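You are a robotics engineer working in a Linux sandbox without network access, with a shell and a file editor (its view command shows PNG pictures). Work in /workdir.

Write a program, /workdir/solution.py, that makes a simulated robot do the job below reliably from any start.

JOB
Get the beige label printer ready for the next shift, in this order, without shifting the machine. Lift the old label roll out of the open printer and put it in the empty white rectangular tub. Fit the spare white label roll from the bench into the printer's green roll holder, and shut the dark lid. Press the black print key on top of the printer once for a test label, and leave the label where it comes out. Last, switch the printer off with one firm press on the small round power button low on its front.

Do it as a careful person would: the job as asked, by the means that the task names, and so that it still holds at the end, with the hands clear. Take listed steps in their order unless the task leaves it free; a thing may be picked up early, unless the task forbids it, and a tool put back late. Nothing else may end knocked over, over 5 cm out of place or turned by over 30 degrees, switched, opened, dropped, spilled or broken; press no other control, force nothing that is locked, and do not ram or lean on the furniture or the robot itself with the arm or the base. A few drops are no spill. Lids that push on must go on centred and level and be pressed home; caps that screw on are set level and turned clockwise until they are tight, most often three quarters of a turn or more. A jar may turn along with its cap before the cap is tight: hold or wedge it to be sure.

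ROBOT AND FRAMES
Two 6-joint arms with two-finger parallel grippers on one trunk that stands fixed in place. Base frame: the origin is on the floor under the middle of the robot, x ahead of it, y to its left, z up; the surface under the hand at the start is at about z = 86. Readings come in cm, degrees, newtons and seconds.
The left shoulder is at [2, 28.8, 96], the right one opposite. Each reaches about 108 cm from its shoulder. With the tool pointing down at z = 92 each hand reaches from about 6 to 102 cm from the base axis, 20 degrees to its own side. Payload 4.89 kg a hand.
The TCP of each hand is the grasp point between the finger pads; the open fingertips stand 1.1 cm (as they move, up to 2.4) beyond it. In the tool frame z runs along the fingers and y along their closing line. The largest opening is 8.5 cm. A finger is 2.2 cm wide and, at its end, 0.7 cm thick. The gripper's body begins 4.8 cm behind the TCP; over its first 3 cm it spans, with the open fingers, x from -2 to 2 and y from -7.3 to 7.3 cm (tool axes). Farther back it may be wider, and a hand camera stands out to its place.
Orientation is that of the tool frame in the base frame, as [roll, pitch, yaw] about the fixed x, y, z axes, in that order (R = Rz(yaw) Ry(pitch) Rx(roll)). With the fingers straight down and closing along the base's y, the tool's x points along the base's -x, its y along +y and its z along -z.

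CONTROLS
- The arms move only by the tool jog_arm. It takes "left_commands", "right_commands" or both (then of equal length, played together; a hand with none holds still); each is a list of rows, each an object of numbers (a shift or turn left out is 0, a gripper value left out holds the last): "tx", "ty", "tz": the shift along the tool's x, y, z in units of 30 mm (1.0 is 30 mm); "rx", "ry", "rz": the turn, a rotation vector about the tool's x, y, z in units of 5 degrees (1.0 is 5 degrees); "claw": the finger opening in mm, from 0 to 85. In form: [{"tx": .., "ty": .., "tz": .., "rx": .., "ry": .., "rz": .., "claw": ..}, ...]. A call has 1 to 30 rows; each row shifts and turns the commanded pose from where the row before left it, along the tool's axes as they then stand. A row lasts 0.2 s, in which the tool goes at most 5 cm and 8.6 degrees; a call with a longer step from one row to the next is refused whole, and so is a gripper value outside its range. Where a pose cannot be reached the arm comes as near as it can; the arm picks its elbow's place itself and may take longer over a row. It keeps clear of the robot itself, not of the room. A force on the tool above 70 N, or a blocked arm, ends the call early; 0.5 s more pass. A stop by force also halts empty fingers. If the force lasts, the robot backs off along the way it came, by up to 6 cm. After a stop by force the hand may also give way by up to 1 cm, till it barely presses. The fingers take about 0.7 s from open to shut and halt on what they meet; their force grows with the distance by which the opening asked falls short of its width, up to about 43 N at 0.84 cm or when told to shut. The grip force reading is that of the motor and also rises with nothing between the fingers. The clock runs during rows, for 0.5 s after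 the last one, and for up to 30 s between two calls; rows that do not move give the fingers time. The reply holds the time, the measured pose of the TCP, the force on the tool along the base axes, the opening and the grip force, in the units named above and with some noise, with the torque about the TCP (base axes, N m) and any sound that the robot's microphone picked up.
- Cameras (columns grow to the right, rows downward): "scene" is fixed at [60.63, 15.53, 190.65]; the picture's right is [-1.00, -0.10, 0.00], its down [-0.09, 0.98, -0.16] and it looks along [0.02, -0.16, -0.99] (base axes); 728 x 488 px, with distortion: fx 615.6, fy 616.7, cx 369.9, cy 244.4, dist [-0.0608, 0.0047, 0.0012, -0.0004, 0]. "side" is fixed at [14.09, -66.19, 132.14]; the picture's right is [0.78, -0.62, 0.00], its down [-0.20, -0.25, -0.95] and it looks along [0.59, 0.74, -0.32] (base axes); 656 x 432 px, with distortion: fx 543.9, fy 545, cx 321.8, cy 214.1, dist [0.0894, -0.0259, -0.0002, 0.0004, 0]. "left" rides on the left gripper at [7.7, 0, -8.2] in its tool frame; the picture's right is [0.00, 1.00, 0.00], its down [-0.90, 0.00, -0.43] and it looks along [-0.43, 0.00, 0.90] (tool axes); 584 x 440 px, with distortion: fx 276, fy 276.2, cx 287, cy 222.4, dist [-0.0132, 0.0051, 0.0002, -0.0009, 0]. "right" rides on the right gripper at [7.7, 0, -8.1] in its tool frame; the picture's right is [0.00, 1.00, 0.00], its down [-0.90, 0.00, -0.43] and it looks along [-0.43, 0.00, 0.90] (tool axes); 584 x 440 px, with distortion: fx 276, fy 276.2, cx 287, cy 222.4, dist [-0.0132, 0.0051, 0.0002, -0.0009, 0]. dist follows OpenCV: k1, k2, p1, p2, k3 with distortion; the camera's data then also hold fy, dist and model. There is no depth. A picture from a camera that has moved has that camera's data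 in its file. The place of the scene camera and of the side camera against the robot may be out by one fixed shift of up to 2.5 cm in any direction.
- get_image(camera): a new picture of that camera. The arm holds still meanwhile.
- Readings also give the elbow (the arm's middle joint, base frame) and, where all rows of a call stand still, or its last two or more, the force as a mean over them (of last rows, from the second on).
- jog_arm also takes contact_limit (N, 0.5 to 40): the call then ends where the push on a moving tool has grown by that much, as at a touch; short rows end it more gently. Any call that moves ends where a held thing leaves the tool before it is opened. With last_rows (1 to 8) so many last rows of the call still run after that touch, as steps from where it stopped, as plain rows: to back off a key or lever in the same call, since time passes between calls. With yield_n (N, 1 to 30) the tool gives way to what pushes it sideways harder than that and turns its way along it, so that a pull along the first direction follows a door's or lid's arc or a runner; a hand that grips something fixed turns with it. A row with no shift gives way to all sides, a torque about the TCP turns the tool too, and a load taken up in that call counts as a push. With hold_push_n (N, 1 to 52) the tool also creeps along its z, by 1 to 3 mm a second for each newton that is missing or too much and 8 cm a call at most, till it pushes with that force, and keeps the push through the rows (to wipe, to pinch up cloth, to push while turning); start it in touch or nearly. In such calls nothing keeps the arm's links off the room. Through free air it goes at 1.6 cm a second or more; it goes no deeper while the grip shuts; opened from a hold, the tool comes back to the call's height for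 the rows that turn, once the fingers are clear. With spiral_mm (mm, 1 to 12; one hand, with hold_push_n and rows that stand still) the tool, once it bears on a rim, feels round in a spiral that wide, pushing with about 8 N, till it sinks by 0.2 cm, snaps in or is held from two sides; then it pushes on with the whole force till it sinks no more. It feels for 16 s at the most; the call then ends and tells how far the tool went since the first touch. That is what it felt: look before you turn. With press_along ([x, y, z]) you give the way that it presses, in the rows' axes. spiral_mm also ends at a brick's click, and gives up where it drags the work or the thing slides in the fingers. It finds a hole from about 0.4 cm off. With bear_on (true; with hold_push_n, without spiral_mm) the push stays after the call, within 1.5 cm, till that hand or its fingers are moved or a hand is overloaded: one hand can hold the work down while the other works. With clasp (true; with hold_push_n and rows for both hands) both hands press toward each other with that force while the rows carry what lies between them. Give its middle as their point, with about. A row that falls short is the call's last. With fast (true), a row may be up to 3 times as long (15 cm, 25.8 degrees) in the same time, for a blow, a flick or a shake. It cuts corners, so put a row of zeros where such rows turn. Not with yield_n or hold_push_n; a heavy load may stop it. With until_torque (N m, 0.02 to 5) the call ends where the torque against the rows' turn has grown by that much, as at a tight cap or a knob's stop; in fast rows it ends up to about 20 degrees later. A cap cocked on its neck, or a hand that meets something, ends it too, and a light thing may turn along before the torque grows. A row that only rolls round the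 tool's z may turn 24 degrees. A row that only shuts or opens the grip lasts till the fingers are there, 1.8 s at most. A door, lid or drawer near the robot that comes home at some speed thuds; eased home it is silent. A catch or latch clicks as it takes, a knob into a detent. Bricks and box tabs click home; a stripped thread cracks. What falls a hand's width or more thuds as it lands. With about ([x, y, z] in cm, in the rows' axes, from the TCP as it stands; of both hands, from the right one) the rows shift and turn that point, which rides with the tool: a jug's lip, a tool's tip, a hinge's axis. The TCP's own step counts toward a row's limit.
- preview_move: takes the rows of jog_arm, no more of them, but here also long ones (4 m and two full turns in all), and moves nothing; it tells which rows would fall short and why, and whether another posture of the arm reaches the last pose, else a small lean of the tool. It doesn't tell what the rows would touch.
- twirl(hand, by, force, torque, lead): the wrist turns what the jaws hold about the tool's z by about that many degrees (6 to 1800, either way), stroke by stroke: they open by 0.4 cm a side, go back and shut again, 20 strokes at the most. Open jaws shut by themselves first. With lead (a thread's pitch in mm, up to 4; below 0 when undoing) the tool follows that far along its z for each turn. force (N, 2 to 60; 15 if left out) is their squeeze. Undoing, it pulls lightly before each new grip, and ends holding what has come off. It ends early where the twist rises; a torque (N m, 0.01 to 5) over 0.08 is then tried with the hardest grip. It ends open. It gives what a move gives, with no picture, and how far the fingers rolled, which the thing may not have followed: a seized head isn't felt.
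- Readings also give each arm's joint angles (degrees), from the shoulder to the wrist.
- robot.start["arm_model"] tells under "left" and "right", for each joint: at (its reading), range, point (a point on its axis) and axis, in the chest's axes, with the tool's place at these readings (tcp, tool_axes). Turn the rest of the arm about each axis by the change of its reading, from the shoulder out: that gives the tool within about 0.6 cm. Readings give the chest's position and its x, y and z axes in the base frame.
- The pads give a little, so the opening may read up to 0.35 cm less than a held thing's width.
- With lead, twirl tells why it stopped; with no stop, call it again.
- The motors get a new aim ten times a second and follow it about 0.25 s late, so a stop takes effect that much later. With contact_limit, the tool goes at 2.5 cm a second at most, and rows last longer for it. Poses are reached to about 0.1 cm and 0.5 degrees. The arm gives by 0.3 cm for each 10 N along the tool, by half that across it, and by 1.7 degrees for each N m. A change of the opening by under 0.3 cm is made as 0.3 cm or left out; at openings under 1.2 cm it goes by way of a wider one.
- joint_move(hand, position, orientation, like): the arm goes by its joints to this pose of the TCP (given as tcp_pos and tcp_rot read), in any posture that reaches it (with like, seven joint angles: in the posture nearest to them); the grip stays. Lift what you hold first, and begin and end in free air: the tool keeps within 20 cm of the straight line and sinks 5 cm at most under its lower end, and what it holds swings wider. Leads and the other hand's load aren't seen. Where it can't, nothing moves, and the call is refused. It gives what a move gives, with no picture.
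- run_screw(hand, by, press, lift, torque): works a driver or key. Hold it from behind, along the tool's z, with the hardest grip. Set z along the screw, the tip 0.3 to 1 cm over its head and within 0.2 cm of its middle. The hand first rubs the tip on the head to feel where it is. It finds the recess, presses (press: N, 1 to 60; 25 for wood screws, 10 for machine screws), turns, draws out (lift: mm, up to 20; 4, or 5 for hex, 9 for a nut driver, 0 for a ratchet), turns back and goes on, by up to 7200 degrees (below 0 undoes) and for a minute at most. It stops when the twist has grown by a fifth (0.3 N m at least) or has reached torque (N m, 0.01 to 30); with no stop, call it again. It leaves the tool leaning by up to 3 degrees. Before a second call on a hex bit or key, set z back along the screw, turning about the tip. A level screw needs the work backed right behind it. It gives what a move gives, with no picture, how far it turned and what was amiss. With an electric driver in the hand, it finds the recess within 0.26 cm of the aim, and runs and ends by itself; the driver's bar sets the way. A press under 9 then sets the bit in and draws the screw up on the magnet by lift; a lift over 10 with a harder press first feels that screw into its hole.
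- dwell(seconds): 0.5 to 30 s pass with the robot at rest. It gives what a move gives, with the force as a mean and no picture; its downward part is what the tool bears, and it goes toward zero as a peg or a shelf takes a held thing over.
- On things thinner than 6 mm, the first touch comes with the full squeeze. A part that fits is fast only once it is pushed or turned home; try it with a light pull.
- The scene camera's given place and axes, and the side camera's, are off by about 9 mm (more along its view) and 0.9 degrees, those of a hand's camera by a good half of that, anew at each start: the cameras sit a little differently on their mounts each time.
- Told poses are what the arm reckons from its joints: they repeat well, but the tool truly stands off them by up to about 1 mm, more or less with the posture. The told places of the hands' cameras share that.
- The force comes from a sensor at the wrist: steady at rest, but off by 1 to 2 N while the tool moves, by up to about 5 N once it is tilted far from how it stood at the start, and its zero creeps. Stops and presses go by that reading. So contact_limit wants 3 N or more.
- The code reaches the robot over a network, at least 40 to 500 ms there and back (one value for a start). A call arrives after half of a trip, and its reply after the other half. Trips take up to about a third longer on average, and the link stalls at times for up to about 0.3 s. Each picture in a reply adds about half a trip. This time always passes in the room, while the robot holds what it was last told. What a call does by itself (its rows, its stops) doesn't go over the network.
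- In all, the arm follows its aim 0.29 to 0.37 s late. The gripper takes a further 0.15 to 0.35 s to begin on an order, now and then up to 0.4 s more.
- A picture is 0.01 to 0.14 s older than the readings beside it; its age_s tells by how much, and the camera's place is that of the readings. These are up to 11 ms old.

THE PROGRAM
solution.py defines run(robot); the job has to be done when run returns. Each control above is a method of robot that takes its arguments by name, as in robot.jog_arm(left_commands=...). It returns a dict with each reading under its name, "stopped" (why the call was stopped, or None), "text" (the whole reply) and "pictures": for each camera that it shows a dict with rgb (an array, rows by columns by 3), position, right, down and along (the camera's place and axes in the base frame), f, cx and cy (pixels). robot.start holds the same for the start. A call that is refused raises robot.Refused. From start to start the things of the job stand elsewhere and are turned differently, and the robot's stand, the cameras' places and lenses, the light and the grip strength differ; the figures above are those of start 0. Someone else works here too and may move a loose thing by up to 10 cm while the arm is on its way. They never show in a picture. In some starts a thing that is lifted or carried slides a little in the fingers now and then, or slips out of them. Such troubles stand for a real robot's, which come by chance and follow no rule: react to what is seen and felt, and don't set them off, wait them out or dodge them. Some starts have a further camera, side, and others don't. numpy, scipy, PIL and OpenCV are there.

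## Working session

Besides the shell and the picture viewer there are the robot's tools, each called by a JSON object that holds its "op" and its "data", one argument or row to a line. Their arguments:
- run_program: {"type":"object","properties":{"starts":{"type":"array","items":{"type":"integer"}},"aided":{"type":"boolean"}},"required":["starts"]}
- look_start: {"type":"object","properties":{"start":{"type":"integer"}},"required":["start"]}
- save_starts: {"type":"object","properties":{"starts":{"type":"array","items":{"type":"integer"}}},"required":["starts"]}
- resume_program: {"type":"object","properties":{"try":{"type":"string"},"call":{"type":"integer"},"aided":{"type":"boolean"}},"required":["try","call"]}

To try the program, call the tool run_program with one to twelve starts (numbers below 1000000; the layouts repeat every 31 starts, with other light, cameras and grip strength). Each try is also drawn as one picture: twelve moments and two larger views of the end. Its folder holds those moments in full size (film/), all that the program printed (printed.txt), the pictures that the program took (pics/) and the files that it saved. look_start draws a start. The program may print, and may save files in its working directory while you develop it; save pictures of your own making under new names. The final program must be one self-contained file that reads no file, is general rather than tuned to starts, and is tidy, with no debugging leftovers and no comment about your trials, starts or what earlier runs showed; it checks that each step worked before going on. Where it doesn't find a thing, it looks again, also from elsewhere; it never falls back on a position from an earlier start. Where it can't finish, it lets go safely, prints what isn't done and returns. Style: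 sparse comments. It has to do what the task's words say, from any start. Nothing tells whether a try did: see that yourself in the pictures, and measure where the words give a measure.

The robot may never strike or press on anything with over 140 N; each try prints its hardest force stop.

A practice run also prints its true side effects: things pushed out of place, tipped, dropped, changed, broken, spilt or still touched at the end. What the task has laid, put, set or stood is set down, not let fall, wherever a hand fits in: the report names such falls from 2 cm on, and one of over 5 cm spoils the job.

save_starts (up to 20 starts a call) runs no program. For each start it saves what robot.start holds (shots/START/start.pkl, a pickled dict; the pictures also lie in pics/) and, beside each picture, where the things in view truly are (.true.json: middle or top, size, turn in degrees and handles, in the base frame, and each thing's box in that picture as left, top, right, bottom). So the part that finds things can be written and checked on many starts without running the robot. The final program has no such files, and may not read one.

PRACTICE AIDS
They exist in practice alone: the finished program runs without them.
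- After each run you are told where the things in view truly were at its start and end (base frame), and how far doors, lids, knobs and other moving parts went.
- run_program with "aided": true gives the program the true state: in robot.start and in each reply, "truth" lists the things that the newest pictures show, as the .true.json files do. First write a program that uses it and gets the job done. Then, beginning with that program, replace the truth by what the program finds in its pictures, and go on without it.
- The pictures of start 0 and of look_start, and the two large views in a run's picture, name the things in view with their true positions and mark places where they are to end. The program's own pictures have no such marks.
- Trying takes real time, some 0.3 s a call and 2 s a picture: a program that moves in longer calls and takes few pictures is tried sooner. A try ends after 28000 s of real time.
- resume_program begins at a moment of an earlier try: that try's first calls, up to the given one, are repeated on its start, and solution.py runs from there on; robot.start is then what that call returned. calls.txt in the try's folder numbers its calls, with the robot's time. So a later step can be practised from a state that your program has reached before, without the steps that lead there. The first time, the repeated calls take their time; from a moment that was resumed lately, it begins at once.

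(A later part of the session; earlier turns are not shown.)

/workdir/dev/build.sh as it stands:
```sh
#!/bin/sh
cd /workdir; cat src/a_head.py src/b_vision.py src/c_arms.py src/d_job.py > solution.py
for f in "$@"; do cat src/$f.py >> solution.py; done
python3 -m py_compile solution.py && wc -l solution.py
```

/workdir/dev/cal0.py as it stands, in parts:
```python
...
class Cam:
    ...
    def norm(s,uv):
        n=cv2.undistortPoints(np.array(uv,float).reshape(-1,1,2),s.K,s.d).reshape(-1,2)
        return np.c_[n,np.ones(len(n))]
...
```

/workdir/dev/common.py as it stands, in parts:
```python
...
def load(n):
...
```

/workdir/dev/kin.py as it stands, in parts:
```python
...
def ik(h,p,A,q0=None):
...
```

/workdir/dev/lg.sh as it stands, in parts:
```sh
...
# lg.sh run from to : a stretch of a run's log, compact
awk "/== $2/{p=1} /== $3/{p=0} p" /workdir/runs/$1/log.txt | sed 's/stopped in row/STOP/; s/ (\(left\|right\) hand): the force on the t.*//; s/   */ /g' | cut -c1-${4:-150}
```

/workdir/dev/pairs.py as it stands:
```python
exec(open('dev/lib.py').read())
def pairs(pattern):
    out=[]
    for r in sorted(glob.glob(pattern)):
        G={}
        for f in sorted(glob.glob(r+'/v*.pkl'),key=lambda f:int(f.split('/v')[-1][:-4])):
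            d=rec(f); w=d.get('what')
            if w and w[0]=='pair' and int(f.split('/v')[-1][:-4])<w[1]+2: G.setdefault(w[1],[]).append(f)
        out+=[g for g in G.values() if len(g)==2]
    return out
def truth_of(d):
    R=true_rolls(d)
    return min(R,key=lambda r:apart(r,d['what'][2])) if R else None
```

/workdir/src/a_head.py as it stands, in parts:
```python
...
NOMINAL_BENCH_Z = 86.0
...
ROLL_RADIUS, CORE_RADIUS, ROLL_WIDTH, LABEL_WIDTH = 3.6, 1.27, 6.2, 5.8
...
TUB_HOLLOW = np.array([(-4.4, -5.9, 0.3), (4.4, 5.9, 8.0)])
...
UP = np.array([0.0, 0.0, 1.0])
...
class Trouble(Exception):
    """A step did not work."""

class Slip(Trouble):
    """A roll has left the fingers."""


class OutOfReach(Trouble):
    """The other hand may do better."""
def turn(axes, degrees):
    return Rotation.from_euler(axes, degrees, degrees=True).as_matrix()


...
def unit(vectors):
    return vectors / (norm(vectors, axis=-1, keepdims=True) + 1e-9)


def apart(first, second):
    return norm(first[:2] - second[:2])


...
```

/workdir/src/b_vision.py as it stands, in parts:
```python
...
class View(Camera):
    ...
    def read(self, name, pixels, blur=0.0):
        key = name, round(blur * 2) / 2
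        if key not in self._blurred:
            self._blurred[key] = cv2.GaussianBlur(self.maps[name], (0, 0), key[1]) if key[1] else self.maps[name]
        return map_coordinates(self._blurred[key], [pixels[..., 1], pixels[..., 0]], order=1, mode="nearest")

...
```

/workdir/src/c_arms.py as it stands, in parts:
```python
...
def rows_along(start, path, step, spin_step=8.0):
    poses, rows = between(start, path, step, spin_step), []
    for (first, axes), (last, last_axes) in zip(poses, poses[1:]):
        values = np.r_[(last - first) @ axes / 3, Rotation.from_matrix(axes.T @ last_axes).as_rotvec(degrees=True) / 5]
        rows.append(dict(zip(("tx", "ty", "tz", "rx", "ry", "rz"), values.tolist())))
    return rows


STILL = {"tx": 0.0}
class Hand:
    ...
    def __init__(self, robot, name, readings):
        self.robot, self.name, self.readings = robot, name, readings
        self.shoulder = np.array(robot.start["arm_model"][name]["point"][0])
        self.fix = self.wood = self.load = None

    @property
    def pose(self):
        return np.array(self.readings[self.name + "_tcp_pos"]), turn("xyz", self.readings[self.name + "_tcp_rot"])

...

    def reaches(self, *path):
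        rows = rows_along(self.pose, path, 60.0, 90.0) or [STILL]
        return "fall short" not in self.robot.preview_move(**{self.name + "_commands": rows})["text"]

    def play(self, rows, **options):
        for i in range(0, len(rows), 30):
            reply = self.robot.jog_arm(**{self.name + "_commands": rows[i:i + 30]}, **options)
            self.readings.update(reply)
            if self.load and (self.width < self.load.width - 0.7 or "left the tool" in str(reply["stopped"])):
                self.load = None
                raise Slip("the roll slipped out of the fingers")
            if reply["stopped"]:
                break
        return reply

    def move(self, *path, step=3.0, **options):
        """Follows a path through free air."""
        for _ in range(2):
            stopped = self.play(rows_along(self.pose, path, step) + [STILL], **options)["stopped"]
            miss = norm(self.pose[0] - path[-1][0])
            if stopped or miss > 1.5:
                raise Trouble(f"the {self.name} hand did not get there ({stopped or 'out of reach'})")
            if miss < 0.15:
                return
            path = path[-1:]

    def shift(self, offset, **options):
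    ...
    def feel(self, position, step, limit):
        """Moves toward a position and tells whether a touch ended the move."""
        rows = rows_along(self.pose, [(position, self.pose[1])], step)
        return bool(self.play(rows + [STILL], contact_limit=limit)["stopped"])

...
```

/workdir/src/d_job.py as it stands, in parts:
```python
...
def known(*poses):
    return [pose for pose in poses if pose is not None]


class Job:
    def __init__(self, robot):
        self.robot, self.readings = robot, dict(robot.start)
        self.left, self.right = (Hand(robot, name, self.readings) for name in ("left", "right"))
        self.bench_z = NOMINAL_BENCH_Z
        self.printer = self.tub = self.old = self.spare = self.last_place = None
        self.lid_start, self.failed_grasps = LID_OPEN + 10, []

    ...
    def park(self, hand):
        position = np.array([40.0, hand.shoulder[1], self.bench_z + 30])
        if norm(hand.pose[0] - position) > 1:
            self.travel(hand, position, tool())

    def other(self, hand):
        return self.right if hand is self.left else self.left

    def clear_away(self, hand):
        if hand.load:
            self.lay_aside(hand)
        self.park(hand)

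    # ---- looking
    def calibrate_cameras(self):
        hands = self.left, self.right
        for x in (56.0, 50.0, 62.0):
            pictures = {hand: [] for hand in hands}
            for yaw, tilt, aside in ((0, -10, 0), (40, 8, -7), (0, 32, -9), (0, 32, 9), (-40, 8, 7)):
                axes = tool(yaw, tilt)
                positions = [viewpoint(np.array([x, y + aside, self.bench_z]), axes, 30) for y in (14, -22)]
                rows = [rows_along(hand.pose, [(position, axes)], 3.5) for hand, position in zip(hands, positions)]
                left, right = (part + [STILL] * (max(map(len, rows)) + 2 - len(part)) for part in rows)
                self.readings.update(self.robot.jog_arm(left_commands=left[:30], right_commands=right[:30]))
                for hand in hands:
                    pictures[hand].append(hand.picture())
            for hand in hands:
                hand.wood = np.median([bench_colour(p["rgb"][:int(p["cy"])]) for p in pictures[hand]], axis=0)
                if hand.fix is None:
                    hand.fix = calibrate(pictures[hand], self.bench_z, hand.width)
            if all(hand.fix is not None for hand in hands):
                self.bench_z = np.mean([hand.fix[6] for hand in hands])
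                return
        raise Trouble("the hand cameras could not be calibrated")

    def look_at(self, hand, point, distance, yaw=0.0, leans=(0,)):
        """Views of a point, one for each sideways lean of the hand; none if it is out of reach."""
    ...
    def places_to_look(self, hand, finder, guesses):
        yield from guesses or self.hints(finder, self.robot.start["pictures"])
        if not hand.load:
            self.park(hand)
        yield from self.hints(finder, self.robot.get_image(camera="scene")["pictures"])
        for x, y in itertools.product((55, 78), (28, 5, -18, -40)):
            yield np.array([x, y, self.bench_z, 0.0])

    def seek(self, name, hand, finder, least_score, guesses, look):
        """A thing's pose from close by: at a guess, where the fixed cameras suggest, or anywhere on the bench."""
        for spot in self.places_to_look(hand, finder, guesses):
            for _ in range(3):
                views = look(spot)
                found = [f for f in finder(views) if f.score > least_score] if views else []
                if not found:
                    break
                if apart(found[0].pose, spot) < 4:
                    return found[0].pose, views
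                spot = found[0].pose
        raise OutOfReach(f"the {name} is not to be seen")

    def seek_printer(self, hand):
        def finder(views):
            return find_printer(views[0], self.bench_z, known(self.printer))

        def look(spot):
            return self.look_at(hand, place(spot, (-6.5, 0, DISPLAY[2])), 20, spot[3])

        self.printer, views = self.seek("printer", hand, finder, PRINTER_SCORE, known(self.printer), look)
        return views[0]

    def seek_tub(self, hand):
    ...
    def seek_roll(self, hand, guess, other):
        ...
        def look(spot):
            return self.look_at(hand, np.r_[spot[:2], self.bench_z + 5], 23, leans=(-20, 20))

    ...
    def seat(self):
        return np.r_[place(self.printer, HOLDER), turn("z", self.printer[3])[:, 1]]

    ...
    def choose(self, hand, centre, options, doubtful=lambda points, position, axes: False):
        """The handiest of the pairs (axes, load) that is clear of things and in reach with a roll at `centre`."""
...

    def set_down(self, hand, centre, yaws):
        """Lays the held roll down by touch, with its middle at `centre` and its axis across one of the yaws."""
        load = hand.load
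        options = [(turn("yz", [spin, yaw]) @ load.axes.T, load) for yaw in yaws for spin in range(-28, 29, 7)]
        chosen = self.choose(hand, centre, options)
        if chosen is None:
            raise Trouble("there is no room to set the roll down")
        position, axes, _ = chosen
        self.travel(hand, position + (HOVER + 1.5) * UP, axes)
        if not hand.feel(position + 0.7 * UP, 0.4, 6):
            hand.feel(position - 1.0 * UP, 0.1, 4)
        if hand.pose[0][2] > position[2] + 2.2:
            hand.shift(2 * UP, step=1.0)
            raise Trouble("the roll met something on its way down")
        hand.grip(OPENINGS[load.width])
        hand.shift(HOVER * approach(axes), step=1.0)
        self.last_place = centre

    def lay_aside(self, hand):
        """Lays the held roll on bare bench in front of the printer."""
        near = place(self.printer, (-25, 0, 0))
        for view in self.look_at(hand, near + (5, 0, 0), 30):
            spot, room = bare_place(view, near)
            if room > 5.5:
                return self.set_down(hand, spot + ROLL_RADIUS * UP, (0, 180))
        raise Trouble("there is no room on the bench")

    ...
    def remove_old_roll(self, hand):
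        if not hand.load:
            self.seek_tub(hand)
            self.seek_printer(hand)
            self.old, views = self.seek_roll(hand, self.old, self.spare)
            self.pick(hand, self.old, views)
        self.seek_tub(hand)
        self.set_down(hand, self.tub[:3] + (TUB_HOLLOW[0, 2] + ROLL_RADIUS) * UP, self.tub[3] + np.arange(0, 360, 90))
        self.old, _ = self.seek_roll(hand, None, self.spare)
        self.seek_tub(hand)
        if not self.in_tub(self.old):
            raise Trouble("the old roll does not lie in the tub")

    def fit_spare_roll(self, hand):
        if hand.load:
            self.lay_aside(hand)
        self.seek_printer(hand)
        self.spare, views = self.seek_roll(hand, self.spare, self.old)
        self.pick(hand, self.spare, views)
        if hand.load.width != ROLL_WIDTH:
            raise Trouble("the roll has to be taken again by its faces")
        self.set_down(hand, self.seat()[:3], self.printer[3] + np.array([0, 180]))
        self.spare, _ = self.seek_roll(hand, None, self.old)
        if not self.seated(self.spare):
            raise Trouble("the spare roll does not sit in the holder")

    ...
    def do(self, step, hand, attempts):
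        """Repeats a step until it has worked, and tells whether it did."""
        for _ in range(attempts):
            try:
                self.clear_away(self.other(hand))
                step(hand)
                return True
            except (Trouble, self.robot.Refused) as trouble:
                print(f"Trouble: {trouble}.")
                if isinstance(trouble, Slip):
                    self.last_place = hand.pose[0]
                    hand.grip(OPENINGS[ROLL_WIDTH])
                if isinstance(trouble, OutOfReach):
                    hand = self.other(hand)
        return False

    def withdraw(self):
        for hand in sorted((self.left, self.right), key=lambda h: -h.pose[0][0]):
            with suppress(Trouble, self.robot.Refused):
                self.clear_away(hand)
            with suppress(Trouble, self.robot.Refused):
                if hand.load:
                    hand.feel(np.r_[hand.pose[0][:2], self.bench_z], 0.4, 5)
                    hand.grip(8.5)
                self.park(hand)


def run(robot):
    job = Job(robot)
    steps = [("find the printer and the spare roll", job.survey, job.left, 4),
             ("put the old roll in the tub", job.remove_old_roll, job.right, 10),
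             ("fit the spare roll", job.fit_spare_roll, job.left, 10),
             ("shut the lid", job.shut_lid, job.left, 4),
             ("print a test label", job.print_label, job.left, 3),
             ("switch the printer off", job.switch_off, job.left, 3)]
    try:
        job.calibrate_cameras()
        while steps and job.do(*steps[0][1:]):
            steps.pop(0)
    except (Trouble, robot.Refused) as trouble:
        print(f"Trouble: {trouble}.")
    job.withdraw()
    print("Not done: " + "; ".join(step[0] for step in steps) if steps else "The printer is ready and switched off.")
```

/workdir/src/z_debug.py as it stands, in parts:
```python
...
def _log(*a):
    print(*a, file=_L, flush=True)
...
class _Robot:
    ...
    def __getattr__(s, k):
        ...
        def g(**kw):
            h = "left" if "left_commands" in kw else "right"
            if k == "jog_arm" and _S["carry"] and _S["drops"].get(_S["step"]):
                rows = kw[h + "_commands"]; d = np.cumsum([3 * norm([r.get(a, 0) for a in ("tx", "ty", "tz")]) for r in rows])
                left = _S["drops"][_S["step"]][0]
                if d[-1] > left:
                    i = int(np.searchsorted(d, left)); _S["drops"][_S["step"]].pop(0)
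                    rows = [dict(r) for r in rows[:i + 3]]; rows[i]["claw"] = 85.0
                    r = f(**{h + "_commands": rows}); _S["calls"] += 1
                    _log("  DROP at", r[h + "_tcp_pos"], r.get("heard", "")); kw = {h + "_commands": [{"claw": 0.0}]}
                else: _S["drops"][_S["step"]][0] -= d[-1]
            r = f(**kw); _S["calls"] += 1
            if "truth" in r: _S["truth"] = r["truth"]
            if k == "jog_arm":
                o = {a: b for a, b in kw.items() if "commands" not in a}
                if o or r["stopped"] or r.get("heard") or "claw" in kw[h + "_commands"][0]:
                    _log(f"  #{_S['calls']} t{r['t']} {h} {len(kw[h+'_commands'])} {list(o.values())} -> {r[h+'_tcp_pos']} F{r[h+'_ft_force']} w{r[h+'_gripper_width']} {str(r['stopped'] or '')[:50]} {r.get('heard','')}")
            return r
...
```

```bash
cd /workdir && cat dev/kin.py dev/lib.py; cat dev/t25.py
```

```text
import pickle
_M=pickle.load(open('/workdir/shots/0/start.pkl','rb'))['arm_model']
def fk(h,q):
    m=_M[h]; R=np.eye(3); t=np.zeros(3); pts=[]
    for i,k in enumerate((0,1,3,4,5,6)):
        p=np.array(m['point'][k]); a=np.array(m['axis'][k]); pts.append(R@p+t)
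        r=Rotation.from_rotvec(a*(q[i]-m['at'][k]),degrees=True).as_matrix()
        t=t+R@(p-r@p); R=R@r
    return R@m['tcp']+t+[0,0,96],R@np.array(m['tool_axes']).T,np.array(pts)+[0,0,96]
def ik(h,p,A,q0=None):
    m=_M[h]; idx=[0,1,3,4,5,6]; q=np.array(m['at'])[idx] if q0 is None else q0
    p0,A0,_=fk(h,q); rv=Rotation.from_matrix(A0.T@A).as_rotvec()
    for s in np.linspace(.25,1,4):
        pp=p0+s*(p-p0); AA=A0@Rotation.from_rotvec(rv*s).as_matrix()
        def res(q):
            a,B,_=fk(h,q); return np.r_[a-pp,20*Rotation.from_matrix(AA.T@B).as_rotvec()]
        r=least_squares(res,q,bounds=np.array(m['range'])[idx].T); q=r.x
    return q,norm(r.fun),fk(h,q)[2]
import sys,time,pickle,glob,json,os
exec(open('/workdir/src/a_head.py').read()+open('/workdir/src/b_vision.py').read()+open('/workdir/src/c_arms.py').read()+open('/workdir/src/d_job.py').read())
np.set_printoptions(suppress=True,precision=2,linewidth=200)
class FakeHand(Hand):
    def __init__(s,d): s.d=d; s.fix,s.wood,s.load,s.name=d['fix'],d['wood'],(Load(*d['load']) if isinstance(d['load'],tuple) else None),d['hand']
    pose=property(lambda s:s.d['pose']); width=property(lambda s:s.d['width'])
    def picture(s): return s.d['pic']
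    def look(s,aim=None):
        v=Hand.look(s,aim); v.rgb=s.d['pic']['rgb']; return v
def rec(path): return pickle.load(open(path,'rb'))
def things(d,name): return [t for t in d['truth'] if t['name']==name]
def true_rolls(d): return [np.r_[t['centre'],t['yaw']+90,0.] for t in things(d,'label roll')]
def true_printer(d):
    t=things(d,'label printer')[0]; y=t['yaw']+90
    return np.r_[place(np.r_[t['centre'][:2],86,y],[2.5,0,0]),y]
def true_tub(d):
    t=[t for t in things(d,'sorting tub')][-1]
    return np.r_[t.get('centre',t.get('top'))[:2],86,t['yaw']]
def draw(v,edges_list,scale=2,crop=None):
    im=cv2.resize(v.rgb[...,::-1],None,fx=scale,fy=scale,interpolation=cv2.INTER_CUBIC)
    for edges,col in edges_list:
        for e in edges:
            for p,ok in zip(e[1],v.shows(e[1])):
                cv2.circle(im,tuple(((p+.5)*scale-.5).round().astype(int)),1,col if ok else (0,0,0),-1)
    if crop: im=im[crop[0]*scale:crop[1]*scale,crop[2]*scale:crop[3]*scale]
    return im
def sheet(ims,cols,out='/workdir/view/m.png'):
    ims=list(ims)
    while len(ims)%cols: ims.append(np.zeros_like(ims[0]))
    cv2.imwrite(out,np.vstack([np.hstack(ims[i:i+cols]) for i in range(0,len(ims),cols)]))
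exec(open('dev/pairs.py').read()); exec(open('dev/kin.py').read())
from multiprocessing import Pool
cv2.setNumThreads(1)
class R: start=pickle.load(open('shots/0/start.pkl','rb'))
def one(g):
    D=[rec(f) for f in g]; t=truth_of(D[1]); d=D[0]
    if t is None or apart(t,d['what'][2])>4 or d['tub'] is None: return
    j=Job(R); j.printer,j.tub,j.bench_z=d['printer'],d['tub'],d['bench']
    if apart(t,j.tub)<3 and 'tub' not in sys.argv or norm(t[:3]-j.seat()[:3])<1 and d['hand']=='left': return
    h=j.left if d['hand']=='left' else j.right
    h.reaches=lambda *p:all(ik(h.name,*q)[1]<.1 for q in (p[-1],))
    V=[FakeHand(d).look(d['what'][2]) for d in D]
    roll=[f for f in find_rolls(V,j.bench_z,[j.seat()]) if apart(f.pose,t)<3][0].pose
    key=(g[0].split('/')[1],*np.round(t[:3]/1.5))
    t0=time.time()
    try: c=j.grasp_for(h,roll,V); dt=time.time()-t0; c0=j.choose(h,roll[:3],grasps(roll))
    except OutOfReach: return key,f"{g[0][9:-4]} FAR {local(j.printer,roll)}"
    if c is None: return key,f"{g[0][9:-4]} none {local(j.printer,roll)} {dt:.0f}s"
    p=c[0]+gripper_points(OPENINGS[c[2].width])@c[1].T; n=may_be_in_things(V,p[p[:,2]<j.bench_z+9]).sum()
    same=np.allclose(c[1],c0[1])
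    if same and c[2].width==6.2 and n==0: return key,None
    return key,f"{g[0][9:-4]} {local(j.printer,roll).round(1)} w{c[2].width} z{c[1][:,2]} y{c[1][:,1]} {c[2].centre.round(1)} n{n} {'' if same else 'CHANGED'} {dt:.0f}s"
G=[];K=set()
for p in sys.argv[1:]:
  for g in pairs(p):
    d=rec(g[1]); t=truth_of(d)
    if t is None or apart(t,d['what'][2])>4 or d['tub'] is None: continue
    k=(g[0].split('/')[1],*np.round(t[:3]/1.5))
    if k not in K and norm(local(d['printer'],t)-HOLDER)>1: G.append(g)
    K.add(k)
with Pool(2) as P: O=[o for o in P.map(one,G,1) if o]
seen=set()
for k,s in O:
    if s and k not in seen: print(s)
    seen.add(k)
print(len(O))
```

```bash
cd /workdir && ls runs/019_start41 | head -20; grep -n "" runs/019_start41/log.txt | sed 's/stopped in row/STOP/; s/   */ /g' | cut -c1-170 | sed -n 18,70p; python3 -c "
import pickle
m=pickle.load(open('shots/0/start.pkl','rb'))['arm_model']
for h in m:
    if isinstance(m[h],dict):
        print(h); [print(' ',k,v) for k,v in m[h].items()]
    else: print(h,m[h])
"
```

```text
calls.txt
film
film.png
log.txt
pics
printed.txt
solution.py
v11.pkl
v12.pkl
v13.pkl
v14.pkl
v15.pkl
v16.pkl
v17.pkl
v18.pkl
v19.pkl
v20.pkl
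v21.pkl
v22.pkl
v23.pkl
18: v14 #30 right [ 70.31 -15.37 105.46] | 
19: find_tub: [ 69.47 -14.97 85.97 137.81] s0.97 | [ 88.11 -7.39 85.97 -13.73] s0.00
20: v15 #36 right [ 78.27 9.76 106.58] | 
21: find_printer: [84.86 9.99 85.97 -0.09] s0.57 | [ 87.19 -7.95 85.97 -50.73] s0.02
22: v16 #42 right [ 77.53 14.19 104.61] | 
23: v17 #45 right [ 84.99 4.74 104.82] | 
24: find_rolls: [84.78 10.09 90.45 0.02 -1. -0.01] s0.42 | [92.96 7.69 90.52 -0.61 0.02 -0.79] s0.19
25: choose: [84.11 9.99 93.95] z[ 0.41 -0. -0.91] y[0. 1. 0.] [0.77 0. 3.58] 6.2
26: #49 t65.5 right 1 [] -> [84.99, 4.74, 104.81] F[-1.4, 0.2, -2.1] w7.64 
27: #52 t72.0 right 13 [6] -> [84.06, 10.01, 93.89] F[-0.5, -1.8, -0.1] w7.64 
28: #53 t74.5 right 1 [] -> [84.06, 10.02, 93.9] F[-0.5, -1.9, 0.1] w6.2 
29: #55 t77.7 right 7 [9] -> [84.13, 9.99, 96.96] F[-0.4, -1.9, -2.6] w6.2 
30: DROP at [84.0, 0.96, 104.56] 
31: #58 t82.4 right 1 [] -> [84.0, 0.97, 104.59] F[-1.0, -1.6, -0.3] w0.0 
32: !! the roll slipped out of the fingers
33: #59 t84.4 right 1 [] -> [84.0, 0.97, 104.59] F[-0.8, -1.4, -0.4] w7.6 
34:== remove_old_roll t 85.4 call 60
35: v18 #63 right [ 70.49 -15.02 105.36] | roll [83.9, 10.3, 92.5] -90.0
36: find_tub: [ 69.47 -14.98 85.97 137.77] s0.97 | [ 60.1 -5.07 85.97 128.47] s0.00
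37: v19 #68 right [ 78.34 10.04 106.41] | 
38: find_printer: [84.86 10.03 85.97 0.03] s0.56 | [82.62 20.08 85.97 23.39] s0.01
39: v20 #74 right [ 79.57 5.75 104.68] | 
40: v21 #77 right [ 85.85 -4.04 104.68] | 
41: find_rolls: [84.05 10.3 92.51 0.02 0.71 -0.7 ] s0.44 | [76.93 13.39 92.21 -0.97 0.17 -0.15] s0.16
42: v22 #84 right [ 76.65 14.69 104.67] | 
43: v23 #87 right [ 85.89 5.2 104.65] | 
44: find_rolls: [83.98 10.37 92.55 0. 0.71 -0.7 ] s0.41 | [73.74 8.94 98.98 0.68 0.71 -0.18] s0.16
45:== nudge t 107.3 call 87
46: #89 t122.6 right 1 [] -> [85.87, 5.22, 104.64] F[-1.0, 1.0, -1.2] w0.0 
47: #92 t131.3 right 15 [3] -> [78.64, 9.14, 97.45] F[-0.7, -1.7, 0.1] w0.0 
48: #93 t134.4 right 12 [5] -> [80.52, 9.05, 97.51] F[-0.7, -1.6, 0.1] w0.0 STOP 12 (right hand): the force on the t 
49: !! the fingers had no room round the roll
50:== remove_old_roll t 135.8 call 94
51: v24 #97 right [ 70.5 -14.98 105.41] | roll [85.3, 10.3, 92.5] -90.0
52: find_tub: [ 69.47 -15.04 85.97 317.74] s0.97 | [ 69.38 -12.89 85.97 227.77] s0.00
53: v25 #102 right [ 78.27 10.09 106.47] | 
54: find_printer: [84.86 9.99 85.97 -0.07] s0.52 | [ 87.17 -7.86 85.97 -50.64] s0.02
55: v26 #109 right [ 76.74 14.78 104.71] | 
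56: v27 #112 right [ 85.83 5.36 104.65] | 
57: find_rolls: [85.3 10.36 92.55 0. -0.71 0.7 ] s0.44 | [79.57 12.92 93.45 -0.93 0.07 -0.37] s0.15
58: choose: [85.21 9.5 93.78] z[ 0.22 0.03 -0.98] y[0.95 0.22 0.22] [ 0.85 -0. 1.25] 7.2
59: #115 t159.0 right 1 [] -> [85.81, 5.38, 104.66] F[-0.8, 0.6, -1.4] w8.08 
60: #118 t167.2 right 14 [6] -> [85.22, 9.47, 93.8] F[-0.3, -1.3, -0.4] w8.08 
61: #119 t169.3 right 1 [] -> [85.22, 9.47, 93.81] F[0.7, -0.5, 0.0] w7.13 
62: #121 t172.6 right 7 [9] -> [84.64, 9.38, 96.7] F[-0.3, -1.1, -2.4] w7.13 
63: !! the right hand did not get there (out of reach)
64:== remove_old_roll t 174.4 call 123
65: !! the right hand did not get there (out of reach)
66:== remove_old_roll t 175.8 call 125
67: !! the right hand did not get there (out of reach)
68:== remove_old_roll t 177.0 call 127
69: v28 #130 right [ 73.45 -15.08 105.38] | roll [72.7, -15.1, 104.0] 0.0
70: find_tub: [ 69.46 -14.94 85.97 317.86] s0.97 | [ 61.56 -0.75 85.97 199.22] s0.00
left
  at [16.98, -16.51, 0.0, 79.46, 62.98, 90.0, 16.99]
  range [[-170.0, 170.0], [-95.0, 112.0], [0.0, 0.0], [2.0, 164.0], [-66.0, 273.0], [-170.0, 170.0], [-175.0, 175.0]]
  point [[6.0, 42.0, 0.0], [1.97, 28.8, 0.0], [1.97, 28.8, 0.0], [-5.75, 44.86, 40.75], [27.64, 34.66, 58.57], [23.93, 22.51, 58.57], [33.5, 19.59, 48.58]]
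  axis [[0.0, 0.0, -1.0], [0.2921, 0.9564, 0.0], [0.0, 0.0, 0.0], [0.2921, 0.9564, 0.0], [-0.2921, -0.9564, 0.0], [0.9564, -0.2921, 0.0004], [-0.0004, 0.0001, 1.0]]
  slides [False, False, False, False, False, False, False]
  tcp [33.5, 19.59, 34.37]
  tool_axes [[-1.0, -0.0001, -0.0004], [-0.0001, 1.0, -0.0001], [0.0004, -0.0001, -1.0]]
right
  at [27.78, -7.4, 0.0, 83.06, 75.67, 89.99, 27.78]
  range [[-170.0, 170.0], [-95.0, 112.0], [0.0, 0.0], [2.0, 164.0], [-66.0, 273.0], [-170.0, 170.0], [-175.0, 175.0]]
  point [[6.0, -42.0, 0.0], [-0.43, -29.79, 0.0], [-0.43, -29.79, 0.0], [0.83, -43.93, 42.15], [34.43, -26.23, 51.86], [28.51, -14.99, 51.86], [37.36, -10.33, 41.86]]
  axis [[0.0, 0.0, 1.0], [-0.4661, 0.8847, 0.0], [0.0, 0.0, 0.0], [-0.4661, 0.8847, 0.0], [0.4661, -0.8847, 0.0], [-0.8847, -0.4661, -0.0003], [0.0002, 0.0002, -1.0]]
  slides [False, False, False, False, False, False, False]
  tcp [37.36, -10.33, 27.66]
  tool_axes [[-1.0, 0.0, -0.0002], [0.0, 1.0, 0.0002], [0.0002, 0.0002, -1.0]]
```

```bash
cd /workdir && sed -n 118,132p runs/019_start41/calls.txt | cut -c1-400; cat > dev/t26.py <<'E'
exec(open('dev/lib.py').read()); exec(open('dev/kin.py').read())
z=unit(np.array([0.22,0.03,-0.98])); y=np.array([0.95,0.22,0.22]); y=unit(y-z*(y@z)); A=np.c_[np.cross(y,z),y,z]
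for p in ([85.22,9.47,93.81],[84.64,9.38,96.7],[84.64,9.38,104.7],[82,9.38,104.7],[84.6,1,104.7],[73,-15,104.7]):
    q,e,pts=ik('right',np.array(p),A); print(p,q,round(e,2))
E
python3 dev/t26.py
```

```text
118 167.2 s jog_arm
119 169.3 s jog_arm
120 170.3 s jog_arm
121 172.6 s jog_arm
122 172.7 s preview_move
123 174.4 s jog_arm
124 174.5 s preview_move
125 175.8 s jog_arm
126 175.9 s preview_move
127 177.0 s jog_arm
128 177.1 s preview_move
129 181.4 s jog_arm
130 181.5 s get_image
131 182.1 s preview_move
132 187.5 s jog_arm
[85.22, 9.47, 93.81] [ 25.87  70.19  12.62  94.96  93.93 102.54] 0.0
[84.64, 9.38, 96.7] [ 25.98  69.68   9.39  91.21  93.96 102.65] 0.0
[84.64, 9.38, 104.7] [ 25.79  68.2    2.    85.46  93.5  102.26] 1.4
[82, 9.38, 104.7] [ 26.73  67.43   2.    81.85  94.07 103.36] 0.15
[84.6, 1, 104.7] [20.86 55.6  25.4  93.44 92.86 97.64] 0.0
[73, -15, 104.7] [ 11.54  24.61  77.98 115.33  90.83  88.53] 0.0
```

```bash
cd /workdir && cp -r src old/src_v2 && python3 - <<'E'
import re
def sub(path, a, b, n=1):
    s=open(path).read(); assert s.count(a)>=1, (path,a); assert n==0 or s.count(a)==n,(path,a,s.count(a)); open(path,'w').write(s.replace(a,b))
A,C,D='src/a_head.py','src/c_arms.py','src/d_job.py'
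sub(A,'''class Slip(Trouble):''','''class Halt(Exception):
    """It is not safe or of no use to go on."""


class Slip(Trouble):''')
sub(C,'''        self.fix = self.wood = self.load = None
''','''        self.other = self.fix = self.wood = self.load = None
''')
sub(C,'''    def reaches(self, *path):
        rows''','''    def reaches(self, *path):
        """Whether the arm can follow a path, and ends well away from the other hand."""
        if min(apart(point, self.other.pose[0]) for point in np.linspace(self.shoulder, path[-1][0], 20)) < 28:
            return False
        rows''')
sub(C,'''            if reply["stopped"]:
                break
        return reply
''','''            if reply["stopped"] and "contact_limit" not in options:
                raise Halt(f"the {self.name} arm ran into something")
            if reply["stopped"] or "short" in reply["text"]:
                break
        return bool(reply["stopped"])
''')
sub(C,'''        """Follows a path through free air."""
        for _ in range(2):
            stopped = self.play(rows_along(self.pose, path, step) + [STILL], **options)["stopped"]
            miss = norm(self.pose[0] - path[-1][0])
            if stopped or miss > 1.5:
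                raise Trouble(f"the {self.name} hand did not get there ({stopped or 'out of reach'})")
            if miss < 0.15:
                return
            path = path[-1:]
''','''        """Follows a path through free air, cutting a corner that is just out of reach."""
        for _ in range(3):
            if self.play(rows_along(self.pose, path, step) + [STILL], **options):
                raise Trouble(f"the {self.name} hand met something")
            misses = [norm(self.pose[0] - position) for position, _ in path]
            if misses[-1] < 0.15 or min(misses) > 4:
                break
            path = path[max(i for i, miss in enumerate(misses) if miss <= 4) + 1:] or path[-1:]
        if misses[-1] > 1.5:
            raise OutOfReach(f"the {self.name} hand did not get there")
''')
sub(C,'''        return bool(self.play(rows + [STILL], contact_limit=limit)["stopped"])''','''        return self.play(rows + [STILL], contact_limit=limit)''')
sub(D,'''        self.bench_z = NOMINAL_BENCH_Z
''','''        self.left.other, self.right.other = self.right, self.left
        self.bench_z = NOMINAL_BENCH_Z
''')
sub(D,'''    def other(self, hand):
        return self.right if hand is self.left else self.left

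''','')
sub(D,'self.other(hand)','hand.other',2)
sub(D,'''np.array([40.0, hand.shoulder[1], self.bench_z + 30])''','''np.array([36.0, np.copysign(42.0, hand.shoulder[1]), self.bench_z + 30])''')
sub(D,'''        raise Trouble("the hand cameras could not be calibrated")''','''        raise Halt("the hand cameras could not be calibrated")''')
sub(D,'''    def seek(self, name, hand, finder, least_score, guesses, look):''','''    def seek(self, name, hand, finder, least_score, guesses, look, places=None):''')
sub(D,'''        for spot in self.places_to_look(hand, finder, guesses):''','''        for spot in itertools.islice(self.places_to_look(hand, finder, guesses), places):''')
sub(D,'''    def seek_printer(self, hand):''','''    def seek_printer(self, hand, places=None):''')
sub(D,'''known(self.printer), look)
        return views[0]
''','''known(self.printer), look, places)
        return views[0]

    def follow_printer(self, hand):
        """Renews the printer's pose, unless a dropped roll hides its panel."""
        with suppress(OutOfReach):
            self.seek_printer(hand, places=1)
''')
sub(D,'''            return self.look_at(hand, np.r_[spot[:2], self.bench_z + 5], 23, leans=(-20, 20))''','''            height = np.clip(spot[2] - self.bench_z, 5, 9)
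            return self.look_at(hand, np.r_[spot[:2], self.bench_z + height], 23, leans=(-20, 20))''')
sub(D,'''            self.seek_tub(hand)
            self.seek_printer(hand)
''','''            self.seek_tub(hand)
            self.follow_printer(hand)
''')
sub(D,'''            self.lay_aside(hand)
        self.seek_printer(hand)
''','''            self.lay_aside(hand)
        self.follow_printer(hand)
''')
sub(D,'''    def set_down(self, hand, centre, yaws):
        """Lays the held roll down by touch, with its middle at `centre` and its axis across one of the yaws."""
        load = hand.load
        options = [(turn("yz", [spin, yaw]) @ load.axes.T, load) for yaw in yaws for spin in range(-28, 29, 7)]
        chosen = self.choose(hand, centre, options)
        if chosen is None:
            raise Trouble("there is no room to set the roll down")
''','''    def set_down(self, hand, floor, yaws, may_stand=False):
        """Lays the held roll down by touch on a point, with its axis across one of the yaws, or else stands it there."""
        load, centre = hand.load, floor + ROLL_RADIUS * UP
        lying = [turn("yz", [spin, yaw]) for yaw in yaws for spin in range(-28, 29, 7)]
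        chosen = self.choose(hand, centre, [(frame @ load.axes.T, load) for frame in lying])
        if chosen is None and may_stand:
            standing = [turn("xz", [lean, yaw]) for yaw in yaws for lean in (-90, 90)]
            chosen = self.choose(hand, floor + ROLL_WIDTH / 2 * UP, [(frame @ load.axes.T, load) for frame in standing])
        if chosen is None:
            raise Trouble("there is no room to set the roll down")
''')
sub(D,'''self.set_down(hand, spot + ROLL_RADIUS * UP, (0, 180))''','''self.set_down(hand, spot, (0, 180))''')
sub(D,'''self.set_down(hand, self.tub[:3] + (TUB_HOLLOW[0, 2] + ROLL_RADIUS) * UP, self.tub[3] + np.arange(0, 360, 90))''','''self.set_down(hand, self.tub[:3] + TUB_HOLLOW[0, 2] * UP, self.tub[3] + np.arange(0, 360, 90), may_stand=True)''')
sub(D,'''self.set_down(hand, self.seat()[:3], self.printer''','''self.set_down(hand, self.seat()[:3] - ROLL_RADIUS * UP, self.printer''')
sub(D,'''with suppress(Trouble, self.robot.Refused):''','''with suppress(Trouble, Halt, self.robot.Refused):''',2)
sub(D,'''    except (Trouble, robot.Refused) as trouble:
        print(f"Trouble: {trouble}.")
    job''','''    except (Halt, robot.Refused) as trouble:
        print(f"Trouble: {trouble}.")
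    job''')
sub('src/z_debug.py','''                if o or r["stopped"]''','''                if "short" in r["text"]: _log("  SHORT", r["text"][:300])
                if o or r["stopped"]''')
E
grep -n "stopped\|\.play(" src/[a-d]*.py; dev/build.sh z_debug z_drop; grep -h -o "stopped in row[^|]\{0,90\}" runs/01[6-9]*/log.txt | sed 's/[0-9]\+/N/g' | sort | uniq -c | sort -rn | head; grep -h "jog\| \[\] .*stopped" runs/01[6-9]*/log.txt | cut -c1-200 | head -20
```

```text
src/c_arms.py:92:            if self.load and (self.width < self.load.width - 0.7 or "left the tool" in str(reply["stopped"])):
src/c_arms.py:95:            if reply["stopped"] and "contact_limit" not in options:
src/c_arms.py:97:            if reply["stopped"] or "short" in reply["text"]:
src/c_arms.py:99:        return bool(reply["stopped"])
src/c_arms.py:104:            if self.play(rows_along(self.pose, path, step) + [STILL], **options):
src/c_arms.py:119:        return self.play(rows + [STILL], contact_limit=limit)
src/c_arms.py:123:        self.play([{"claw": 10.0 * width}])
src/c_arms.py:124:        self.play([STILL])
src/d_job.py:399:        hand.play(stroke + back, contact_limit=5, last_rows=len(back))
1236 solution.py
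     66 stopped in row N (left hand): the force on the to 
     30 stopped in row N (right hand): the force on the t 
     19 stopped in row N (left hand): the force on the too 
     11 stopped in row N (right hand): the force on the to 
      4 stopped in row N (left hand): the force on the tool passed its limit at N N (the readings are from aft
      3 stopped in row N (right hand): the arm was blocke 
      3 stopped in row N (left hand): the held thing left  
      2 stopped in row N (right hand): the force on the tool passed its limit at N N (the readings are from aft
      2 stopped in row N (left hand): the force on the tool passed its limit at N N (the readings are from afte
      1 stopped in row N (right hand): the held thing lef thud
  #55 t80.7 right 19 [] -> [74.45, -2.01, 105.23] F[-0.4, 0.1, 0.7] w0.84 stopped in row 14 (right hand): the held thing lef thud
  #96 t177.6 left 20 [] -> [67.06, 25.97, 102.14] F[1.0, 0.0, -0.5] w3.08 stopped in row 4 (left hand): the held thing left  
  #166 t243.5 left 18 [] -> [61.5, 9.48, 105.67] F[0.7, -0.6, 0.5] w0.59 stopped in row 9 (left hand): the held thing left  thud
  #165 t224.8 left 23 [] -> [82.1, 15.84, 104.55] F[0.2, -0.8, 0.1] w1.57 stopped in row 5 (left hand): the held thing left  
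  #159 t223.1 left 9 [] -> [41.51, -34.57, 108.63] F[-20.0, -5.3, -5.4] w7.68 stopped in row 8 (right hand): the force on the to 
  #195 t259.7 left 9 [] -> [43.14, -33.39, 108.38] F[-1.4, 2.2, -1.0] w7.64 stopped in row 8 (left hand): the force on the too 
  #235 t301.4 left 9 [] -> [41.73, -34.4, 108.6] F[-24.8, -18.7, 4.5] w7.68 stopped in row 8 (right hand): the force on the to 
  #237 t302.6 left 18 [] -> [43.97, -30.96, 108.69] F[-29.4, -44.4, 2.4] w8.5 stopped in row 3 (left hand): the force on the too 
  #241 t306.8 left 17 [] -> [42.86, -31.75, 108.99] F[-1.7, -6.1, 0.5] w7.96 stopped in row 3 (left hand): the force on the too 
  #243 t308.0 left 17 [] -> [44.06, -29.69, 108.96] F[-3.0, -4.5, 0.4] w8.27 stopped in row 4 (left hand): the force on the too 
  #247 t312.2 left 17 [] -> [42.59, -31.09, 109.58] F[-3.6, -9.4, -0.9] w8.5 stopped in row 2 (left hand): the force on the too 
  #249 t313.5 left 17 [] -> [43.6, -29.25, 109.72] F[-3.1, -9.7, 1.2] w8.5 stopped in row 4 (left hand): the force on the too 
  #250 t314.6 left 22 [] -> [42.66, -25.86, 110.2] F[-3.7, -9.4, 3.8] w8.54 stopped in row 3 (right hand): the force on the to 
  #251 t315.8 left 21 [] -> [42.06, -22.98, 110.35] F[-4.4, -29.2, 2.6] w8.54 stopped in row 3 (left hand): the force on the too 
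  #252 t317.0 right 4 [] -> [40.22, -37.47, 115.48] F[4.8, 7.2, 2.3] w8.11 stopped in row 4 (left hand): the force on the too 
  #253 t318.2 right 3 [] -> [40.02, -40.1, 115.72] F[3.1, 2.9, 2.6] w8.07 stopped in row 3 (left hand): the force on the too 
```

```bash
cd /workdir && grep -l "arm was block" runs/*/log.txt; grep -h "arm was block" runs/*/log.txt | cut -c1-170; grep -c "force on the tool passed" runs/*/log.txt | grep -v ":0"
```

```text
runs/014_start12/log.txt
runs/019_start42/log.txt
runs/019_start44/log.txt
runs/019_start46/log.txt
<run_path>.Trouble: the right hand did not get there (stopped in row 6 (right hand): the arm was blocked (forearm on something outside); the commanded pose is now the mea
  #114 t146.6 right 19 [4] -> [55.22, 14.54, 90.45] F[-1.1, 2.1, -1.7] w7.2 stopped in row 11 (right hand): the arm was blocke 
  #121 t143.9 right 19 [4] -> [59.87, 14.61, 91.26] F[-4.4, -0.3, -4.0] w7.16 stopped in row 16 (right hand): the arm was blocke 
  #121 t195.8 right 18 [4] -> [60.92, 19.26, 90.56] F[3.5, 0.1, -2.7] w7.2 stopped in row 11 (right hand): the arm was blocke 
runs/019_start39/log.txt:8
```

{"op": "run_program", "data": {
  "starts": [39,42,46,44,41],
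  "aided": true
}}

```text
start 39: the program ran to its end; ended at 368 s after 229 calls; force stops 0; side effects: none; picture: runs/020_start39/film.png
truly, at the start (base frame, cm): label roll middle [79.7, 10.0, 90.4], turned -90.0 degrees; sorting tub top [57.6, -30.3, 86.2], turned -48.0 degrees; label roll middle [62.3, 26.0, 89.5], turned -90.0 degrees; printer lid middle [86.7, 10.0, 102.6], turned to 78.0 degrees (shut 0.0, open 105.0); print key middle [70.5, 6.0, 94.7], slid to -0.0 (shut 0.0, open 0.2); printer power key middle [68.5, 6.0, 88.5], slid to -0.0 (shut 0.0, open 0.2); label printer middle [77.2, 10.0, 90.7], turned -90.0 degrees; jar lid middle [77.0, 27.0, 93.1], turned -90.0 degrees; small parts jar middle [77.0, 27.0, 89.7], turned -90.0 degrees
truly, at the end (base frame, cm): label roll middle [57.7, -30.2, 89.9], turned 132.0 degrees; sorting tub top [57.6, -30.3, 86.2], turned -48.0 degrees; label roll middle [79.8, 9.9, 90.3], turned -89.0 degrees; printer lid middle [80.1, 10.0, 95.6], turned to -0.0 degrees (shut 0.0, open 105.0); print key middle [70.5, 6.0, 94.7], slid to -0.0 (shut 0.0, open 0.2); printer power key middle [68.5, 6.0, 88.5], slid to -0.0 (shut 0.0, open 0.2); label printer middle [77.2, 10.0, 90.7], turned -90.0 degrees; sponge middle [40.0, -52.0, 87.6]; sorting tub middle [57.6, -30.3, 88.0], turned -48.0 degrees
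truly, parts that move: printer lid turns from 0 (shut) to 105 (open) degrees: 78 at the start, -0 to 78 on the way, -0 at the end; print key slides from 0 (shut) to 2 (open) mm: -0 at the start, -0 to -0 on the way, -0 at the end; printer power key slides from 0 (shut) to 2 (open) mm: -0 at the start, -0 to -0 on the way, -0 at the end; power strip switch turns from -12 (shut) to 12 (open) degrees: 12 at the start, 12 to 12 on the way, 12 at the end; top left drawer slides from 0 (shut) to 420 (open) mm: 0 at the start, 0 to 0 on the way, 0 at the end; spray bottle trigger turns from 0 (shut) to 20 (open) degrees: -0 at the start, -0 to -0 on the way, -0 at the end; second left drawer slides from 0 (shut) to 420 (open) mm: 0 at the start, 0 to 0 on the way, 0 at the end
Trouble: the roll slipped out of the fingers.
Trouble: the fingers had no room round the roll.
Trouble: the roll slipped out of the fingers.
The printer is ready and switched off.

start 42: the program ran to its end; ended at 372 s after 225 calls; force stops 0; side effects: none; picture: runs/020_start42/film.png
truly, at the start (base frame, cm): label roll middle [79.7, 15.0, 90.4], turned -90.0 degrees; sorting tub top [66.5, -8.9, 86.2], turned 100.0 degrees; label roll middle [62.3, 31.0, 89.5], turned -90.0 degrees; printer lid middle [86.7, 15.0, 102.6], turned to 78.0 degrees (shut 0.0, open 105.0); print key middle [70.5, 11.0, 94.7], slid to -0.0 (shut 0.0, open 0.2); printer power key middle [68.5, 11.0, 88.5], slid to -0.0 (shut 0.0, open 0.2); label printer middle [77.2, 15.0, 90.7], turned -90.0 degrees
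truly, at the end (base frame, cm): label roll middle [66.6, -9.0, 89.5], turned 85.0 degrees; sorting tub top [66.5, -8.9, 86.2], turned 100.0 degrees; label roll middle [79.7, 15.1, 90.4], turned -90.0 degrees; printer lid middle [80.1, 15.0, 95.6], turned to -0.0 degrees (shut 0.0, open 105.0); print key middle [70.5, 11.0, 94.7], slid to -0.0 (shut 0.0, open 0.2); printer power key middle [68.5, 11.0, 88.5], slid to -0.0 (shut 0.0, open 0.2); label printer middle [77.2, 15.0, 90.7], turned -90.0 degrees; sponge middle [40.0, -47.0, 87.6]; bagged spoon middle [68.5, -54.9, 86.7], turned -70.0 degrees
truly, parts that move: printer lid turns from 0 (shut) to 105 (open) degrees: 78 at the start, -0 to 78 on the way, -0 at the end; print key slides from 0 (shut) to 2 (open) mm: -0 at the start, -0 to -0 on the way, -0 at the end; printer power key slides from 0 (shut) to 2 (open) mm: -0 at the start, -0 to -0 on the way, -0 at the end; power strip switch turns from -12 (shut) to 12 (open) degrees: 12 at the start, 12 to 12 on the way, 12 at the end; spray bottle trigger turns from 0 (shut) to 20 (open) degrees: -0 at the start, -0 to -0 on the way, -0 at the end
Trouble: the roll slipped out of the fingers.
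Trouble: the roll slipped out of the fingers.
Trouble: the roll has to be taken again by its faces.
The printer is ready and switched off.

start 46: the program ran to its end; ended at 488 s after 263 calls; force stops 0; side effects: none; picture: runs/020_start46/film.png
truly, at the start (base frame, cm): label roll middle [84.7, 15.0, 90.4], turned -90.0 degrees; sorting tub top [70.5, -13.2, 86.2], turned 142.0 degrees; label roll middle [67.3, 31.0, 89.5], turned -90.0 degrees; printer lid middle [91.7, 15.0, 102.6], turned to 78.0 degrees (shut 0.0, open 105.0); print key middle [75.5, 11.0, 94.7], slid to -0.0 (shut 0.0, open 0.2); printer power key middle [73.5, 11.0, 88.5], slid to -0.0 (shut 0.0, open 0.2); label printer middle [82.2, 15.0, 90.7], turned -90.0 degrees
truly, at the end (base frame, cm): label roll middle [71.0, -12.5, 90.0], turned -38.0 degrees; sorting tub top [70.5, -13.2, 86.2], turned 142.0 degrees; label roll middle [76.3, 26.1, 89.1], turned -98.0 degrees; label roll bay top [85.0, 15.0, 86.8], turned -90.0 degrees; printer lid middle [91.7, 15.0, 102.6], turned to 78.0 degrees (shut 0.0, open 105.0); print key middle [75.5, 11.0, 94.7], slid to -0.0 (shut 0.0, open 0.2); printer power key middle [73.5, 11.0, 88.5], slid to -0.0 (shut 0.0, open 0.2); label printer middle [82.2, 15.0, 90.7], turned -90.0 degrees; sponge middle [45.0, -47.0, 87.6]
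truly, parts that move: printer lid turns from 0 (shut) to 105 (open) degrees: 78 at the start, 78 to 78 on the way, 78 at the end; print key slides from 0 (shut) to 2 (open) mm: -0 at the start, -0 to -0 on the way, -0 at the end; printer power key slides from 0 (shut) to 2 (open) mm: -0 at the start, -0 to -0 on the way, -0 at the end; spray bottle trigger turns from 0 (shut) to 20 (open) degrees: -0 at the start, -0 to -0 on the way, -0 at the end; power strip switch turns from -12 (shut) to 12 (open) degrees: 12 at the start, 12 to 12 on the way, 12 at the end
Trouble: the roll slipped out of the fingers.
Trouble: the roll slipped out of the fingers.
Trouble: the roll is not where it was.
Trouble: the roll is not where it was.
Trouble: the roll is not where it was.
Trouble: the roll is not where it was.
Trouble: the roll is not where it was.
Trouble: the roll is not where it was.
Trouble: the roll is not where it was.
Trouble: the roll is not where it was.
Trouble: the roll is not where it was.
Not done: fit the spare roll; shut the lid; print a test label; switch the printer off

start 44: the program ran to its end; ended at 394 s after 250 calls; force stops 0; side effects: none; picture: runs/020_start44/film.png
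truly, at the start (base frame, cm): label roll middle [84.7, 15.0, 90.4], turned -90.0 degrees; sorting tub top [77.8, -19.1, 86.2], turned -53.0 degrees; label roll middle [67.3, 31.0, 89.5], turned -90.0 degrees; printer lid middle [91.7, 15.0, 102.6], turned to 78.0 degrees (shut 0.0, open 105.0); print key middle [75.5, 11.0, 94.7], slid to -0.0 (shut 0.0, open 0.2); printer power key middle [73.5, 11.0, 88.5], slid to -0.0 (shut 0.0, open 0.2); label printer middle [82.2, 15.0, 90.7], turned -90.0 degrees
truly, at the end (base frame, cm): label roll middle [77.6, -19.2, 89.5], turned 17.0 degrees; sorting tub top [77.8, -19.1, 86.2], turned -53.0 degrees; label roll middle [84.7, 14.9, 90.4], turned -90.0 degrees; printer lid middle [85.1, 15.0, 95.6], turned to -0.0 degrees (shut 0.0, open 105.0); print key middle [75.5, 11.0, 94.7], slid to -0.0 (shut 0.0, open 0.2); printer power key middle [73.5, 11.0, 88.5], slid to -0.0 (shut 0.0, open 0.2); label printer middle [82.2, 15.0, 90.7], turned -90.0 degrees; sponge middle [45.0, -47.0, 87.6]
truly, parts that move: printer lid turns from 0 (shut) to 105 (open) degrees: 78 at the start, -0 to 78 on the way, -0 at the end; print key slides from 0 (shut) to 2 (open) mm: -0 at the start, -0 to -0 on the way, -0 at the end; printer power key slides from 0 (shut) to 2 (open) mm: -0 at the start, -0 to -0 on the way, -0 at the end; spray bottle trigger turns from 0 (shut) to 20 (open) degrees: -0 at the start, -0 to -0 on the way, -0 at the end; power strip switch turns from -12 (shut) to 12 (open) degrees: 12 at the start, 12 to 12 on the way, 12 at the end
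Trouble: the roll slipped out of the fingers.
Trouble: the roll slipped out of the fingers.
Trouble: the fingers had no room round the roll.
Trouble: the roll has to be taken again by its faces.
The printer is ready and switched off.

start 41: the program ran to its end; ended at 426 s after 274 calls; force stops 0; side effects: none; picture: runs/020_start41/film.png
truly, at the start (base frame, cm): label roll middle [84.7, 10.0, 90.4], turned -90.0 degrees; sorting tub top [69.4, -15.0, 86.2], turned -42.0 degrees; label roll middle [67.3, 26.0, 89.5], turned -90.0 degrees; printer lid middle [91.7, 10.0, 102.6], turned to 78.0 degrees (shut 0.0, open 105.0); print key middle [75.5, 6.0, 94.7], slid to -0.0 (shut 0.0, open 0.2); printer power key middle [73.5, 6.0, 88.5], slid to -0.0 (shut 0.0, open 0.2); label printer middle [82.2, 10.0, 90.7], turned -90.0 degrees
truly, at the end (base frame, cm): label roll middle [69.6, -14.7, 89.9], turned -42.0 degrees; sorting tub top [69.4, -15.0, 86.2], turned -42.0 degrees; label roll middle [84.7, 9.9, 90.3], turned -90.0 degrees; printer lid middle [85.1, 10.0, 95.6], turned to -0.0 degrees (shut 0.0, open 105.0); print key middle [75.5, 6.0, 94.7], slid to -0.0 (shut 0.0, open 0.2); printer power key middle [73.5, 6.0, 88.5], slid to -0.0 (shut 0.0, open 0.2); label printer middle [82.2, 10.0, 90.7], turned -90.0 degrees; sponge middle [45.0, -52.0, 87.6]
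truly, parts that move: printer lid turns from 0 (shut) to 105 (open) degrees: 78 at the start, -0 to 78.1 on the way, -0 at the end; print key slides from 0 (shut) to 2 (open) mm: -0 at the start, -0 to -0 on the way, -0 at the end; printer power key slides from 0 (shut) to 2 (open) mm: -0 at the start, -0 to -0 on the way, -0 at the end; spray bottle trigger turns from 0 (shut) to 20 (open) degrees: -0 at the start, -0 to -0 on the way, -0 at the end; power strip switch turns from -12 (shut) to 12 (open) degrees: 12 at the start, 12 to 12 on the way, 12 at the end; top left drawer slides from 0 (shut) to 420 (open) mm: 0 at the start, 0 to 0 on the way, 0 at the end; second left drawer slides from 0 (shut) to 420 (open) mm: 0 at the start, 0 to 0 on the way, 0 at the end
Trouble: the roll slipped out of the fingers.
Trouble: the fingers had no room round the roll.
Trouble: the roll slipped out of the fingers.
Trouble: the roll is not where it was.
The printer is ready and switched off.
```

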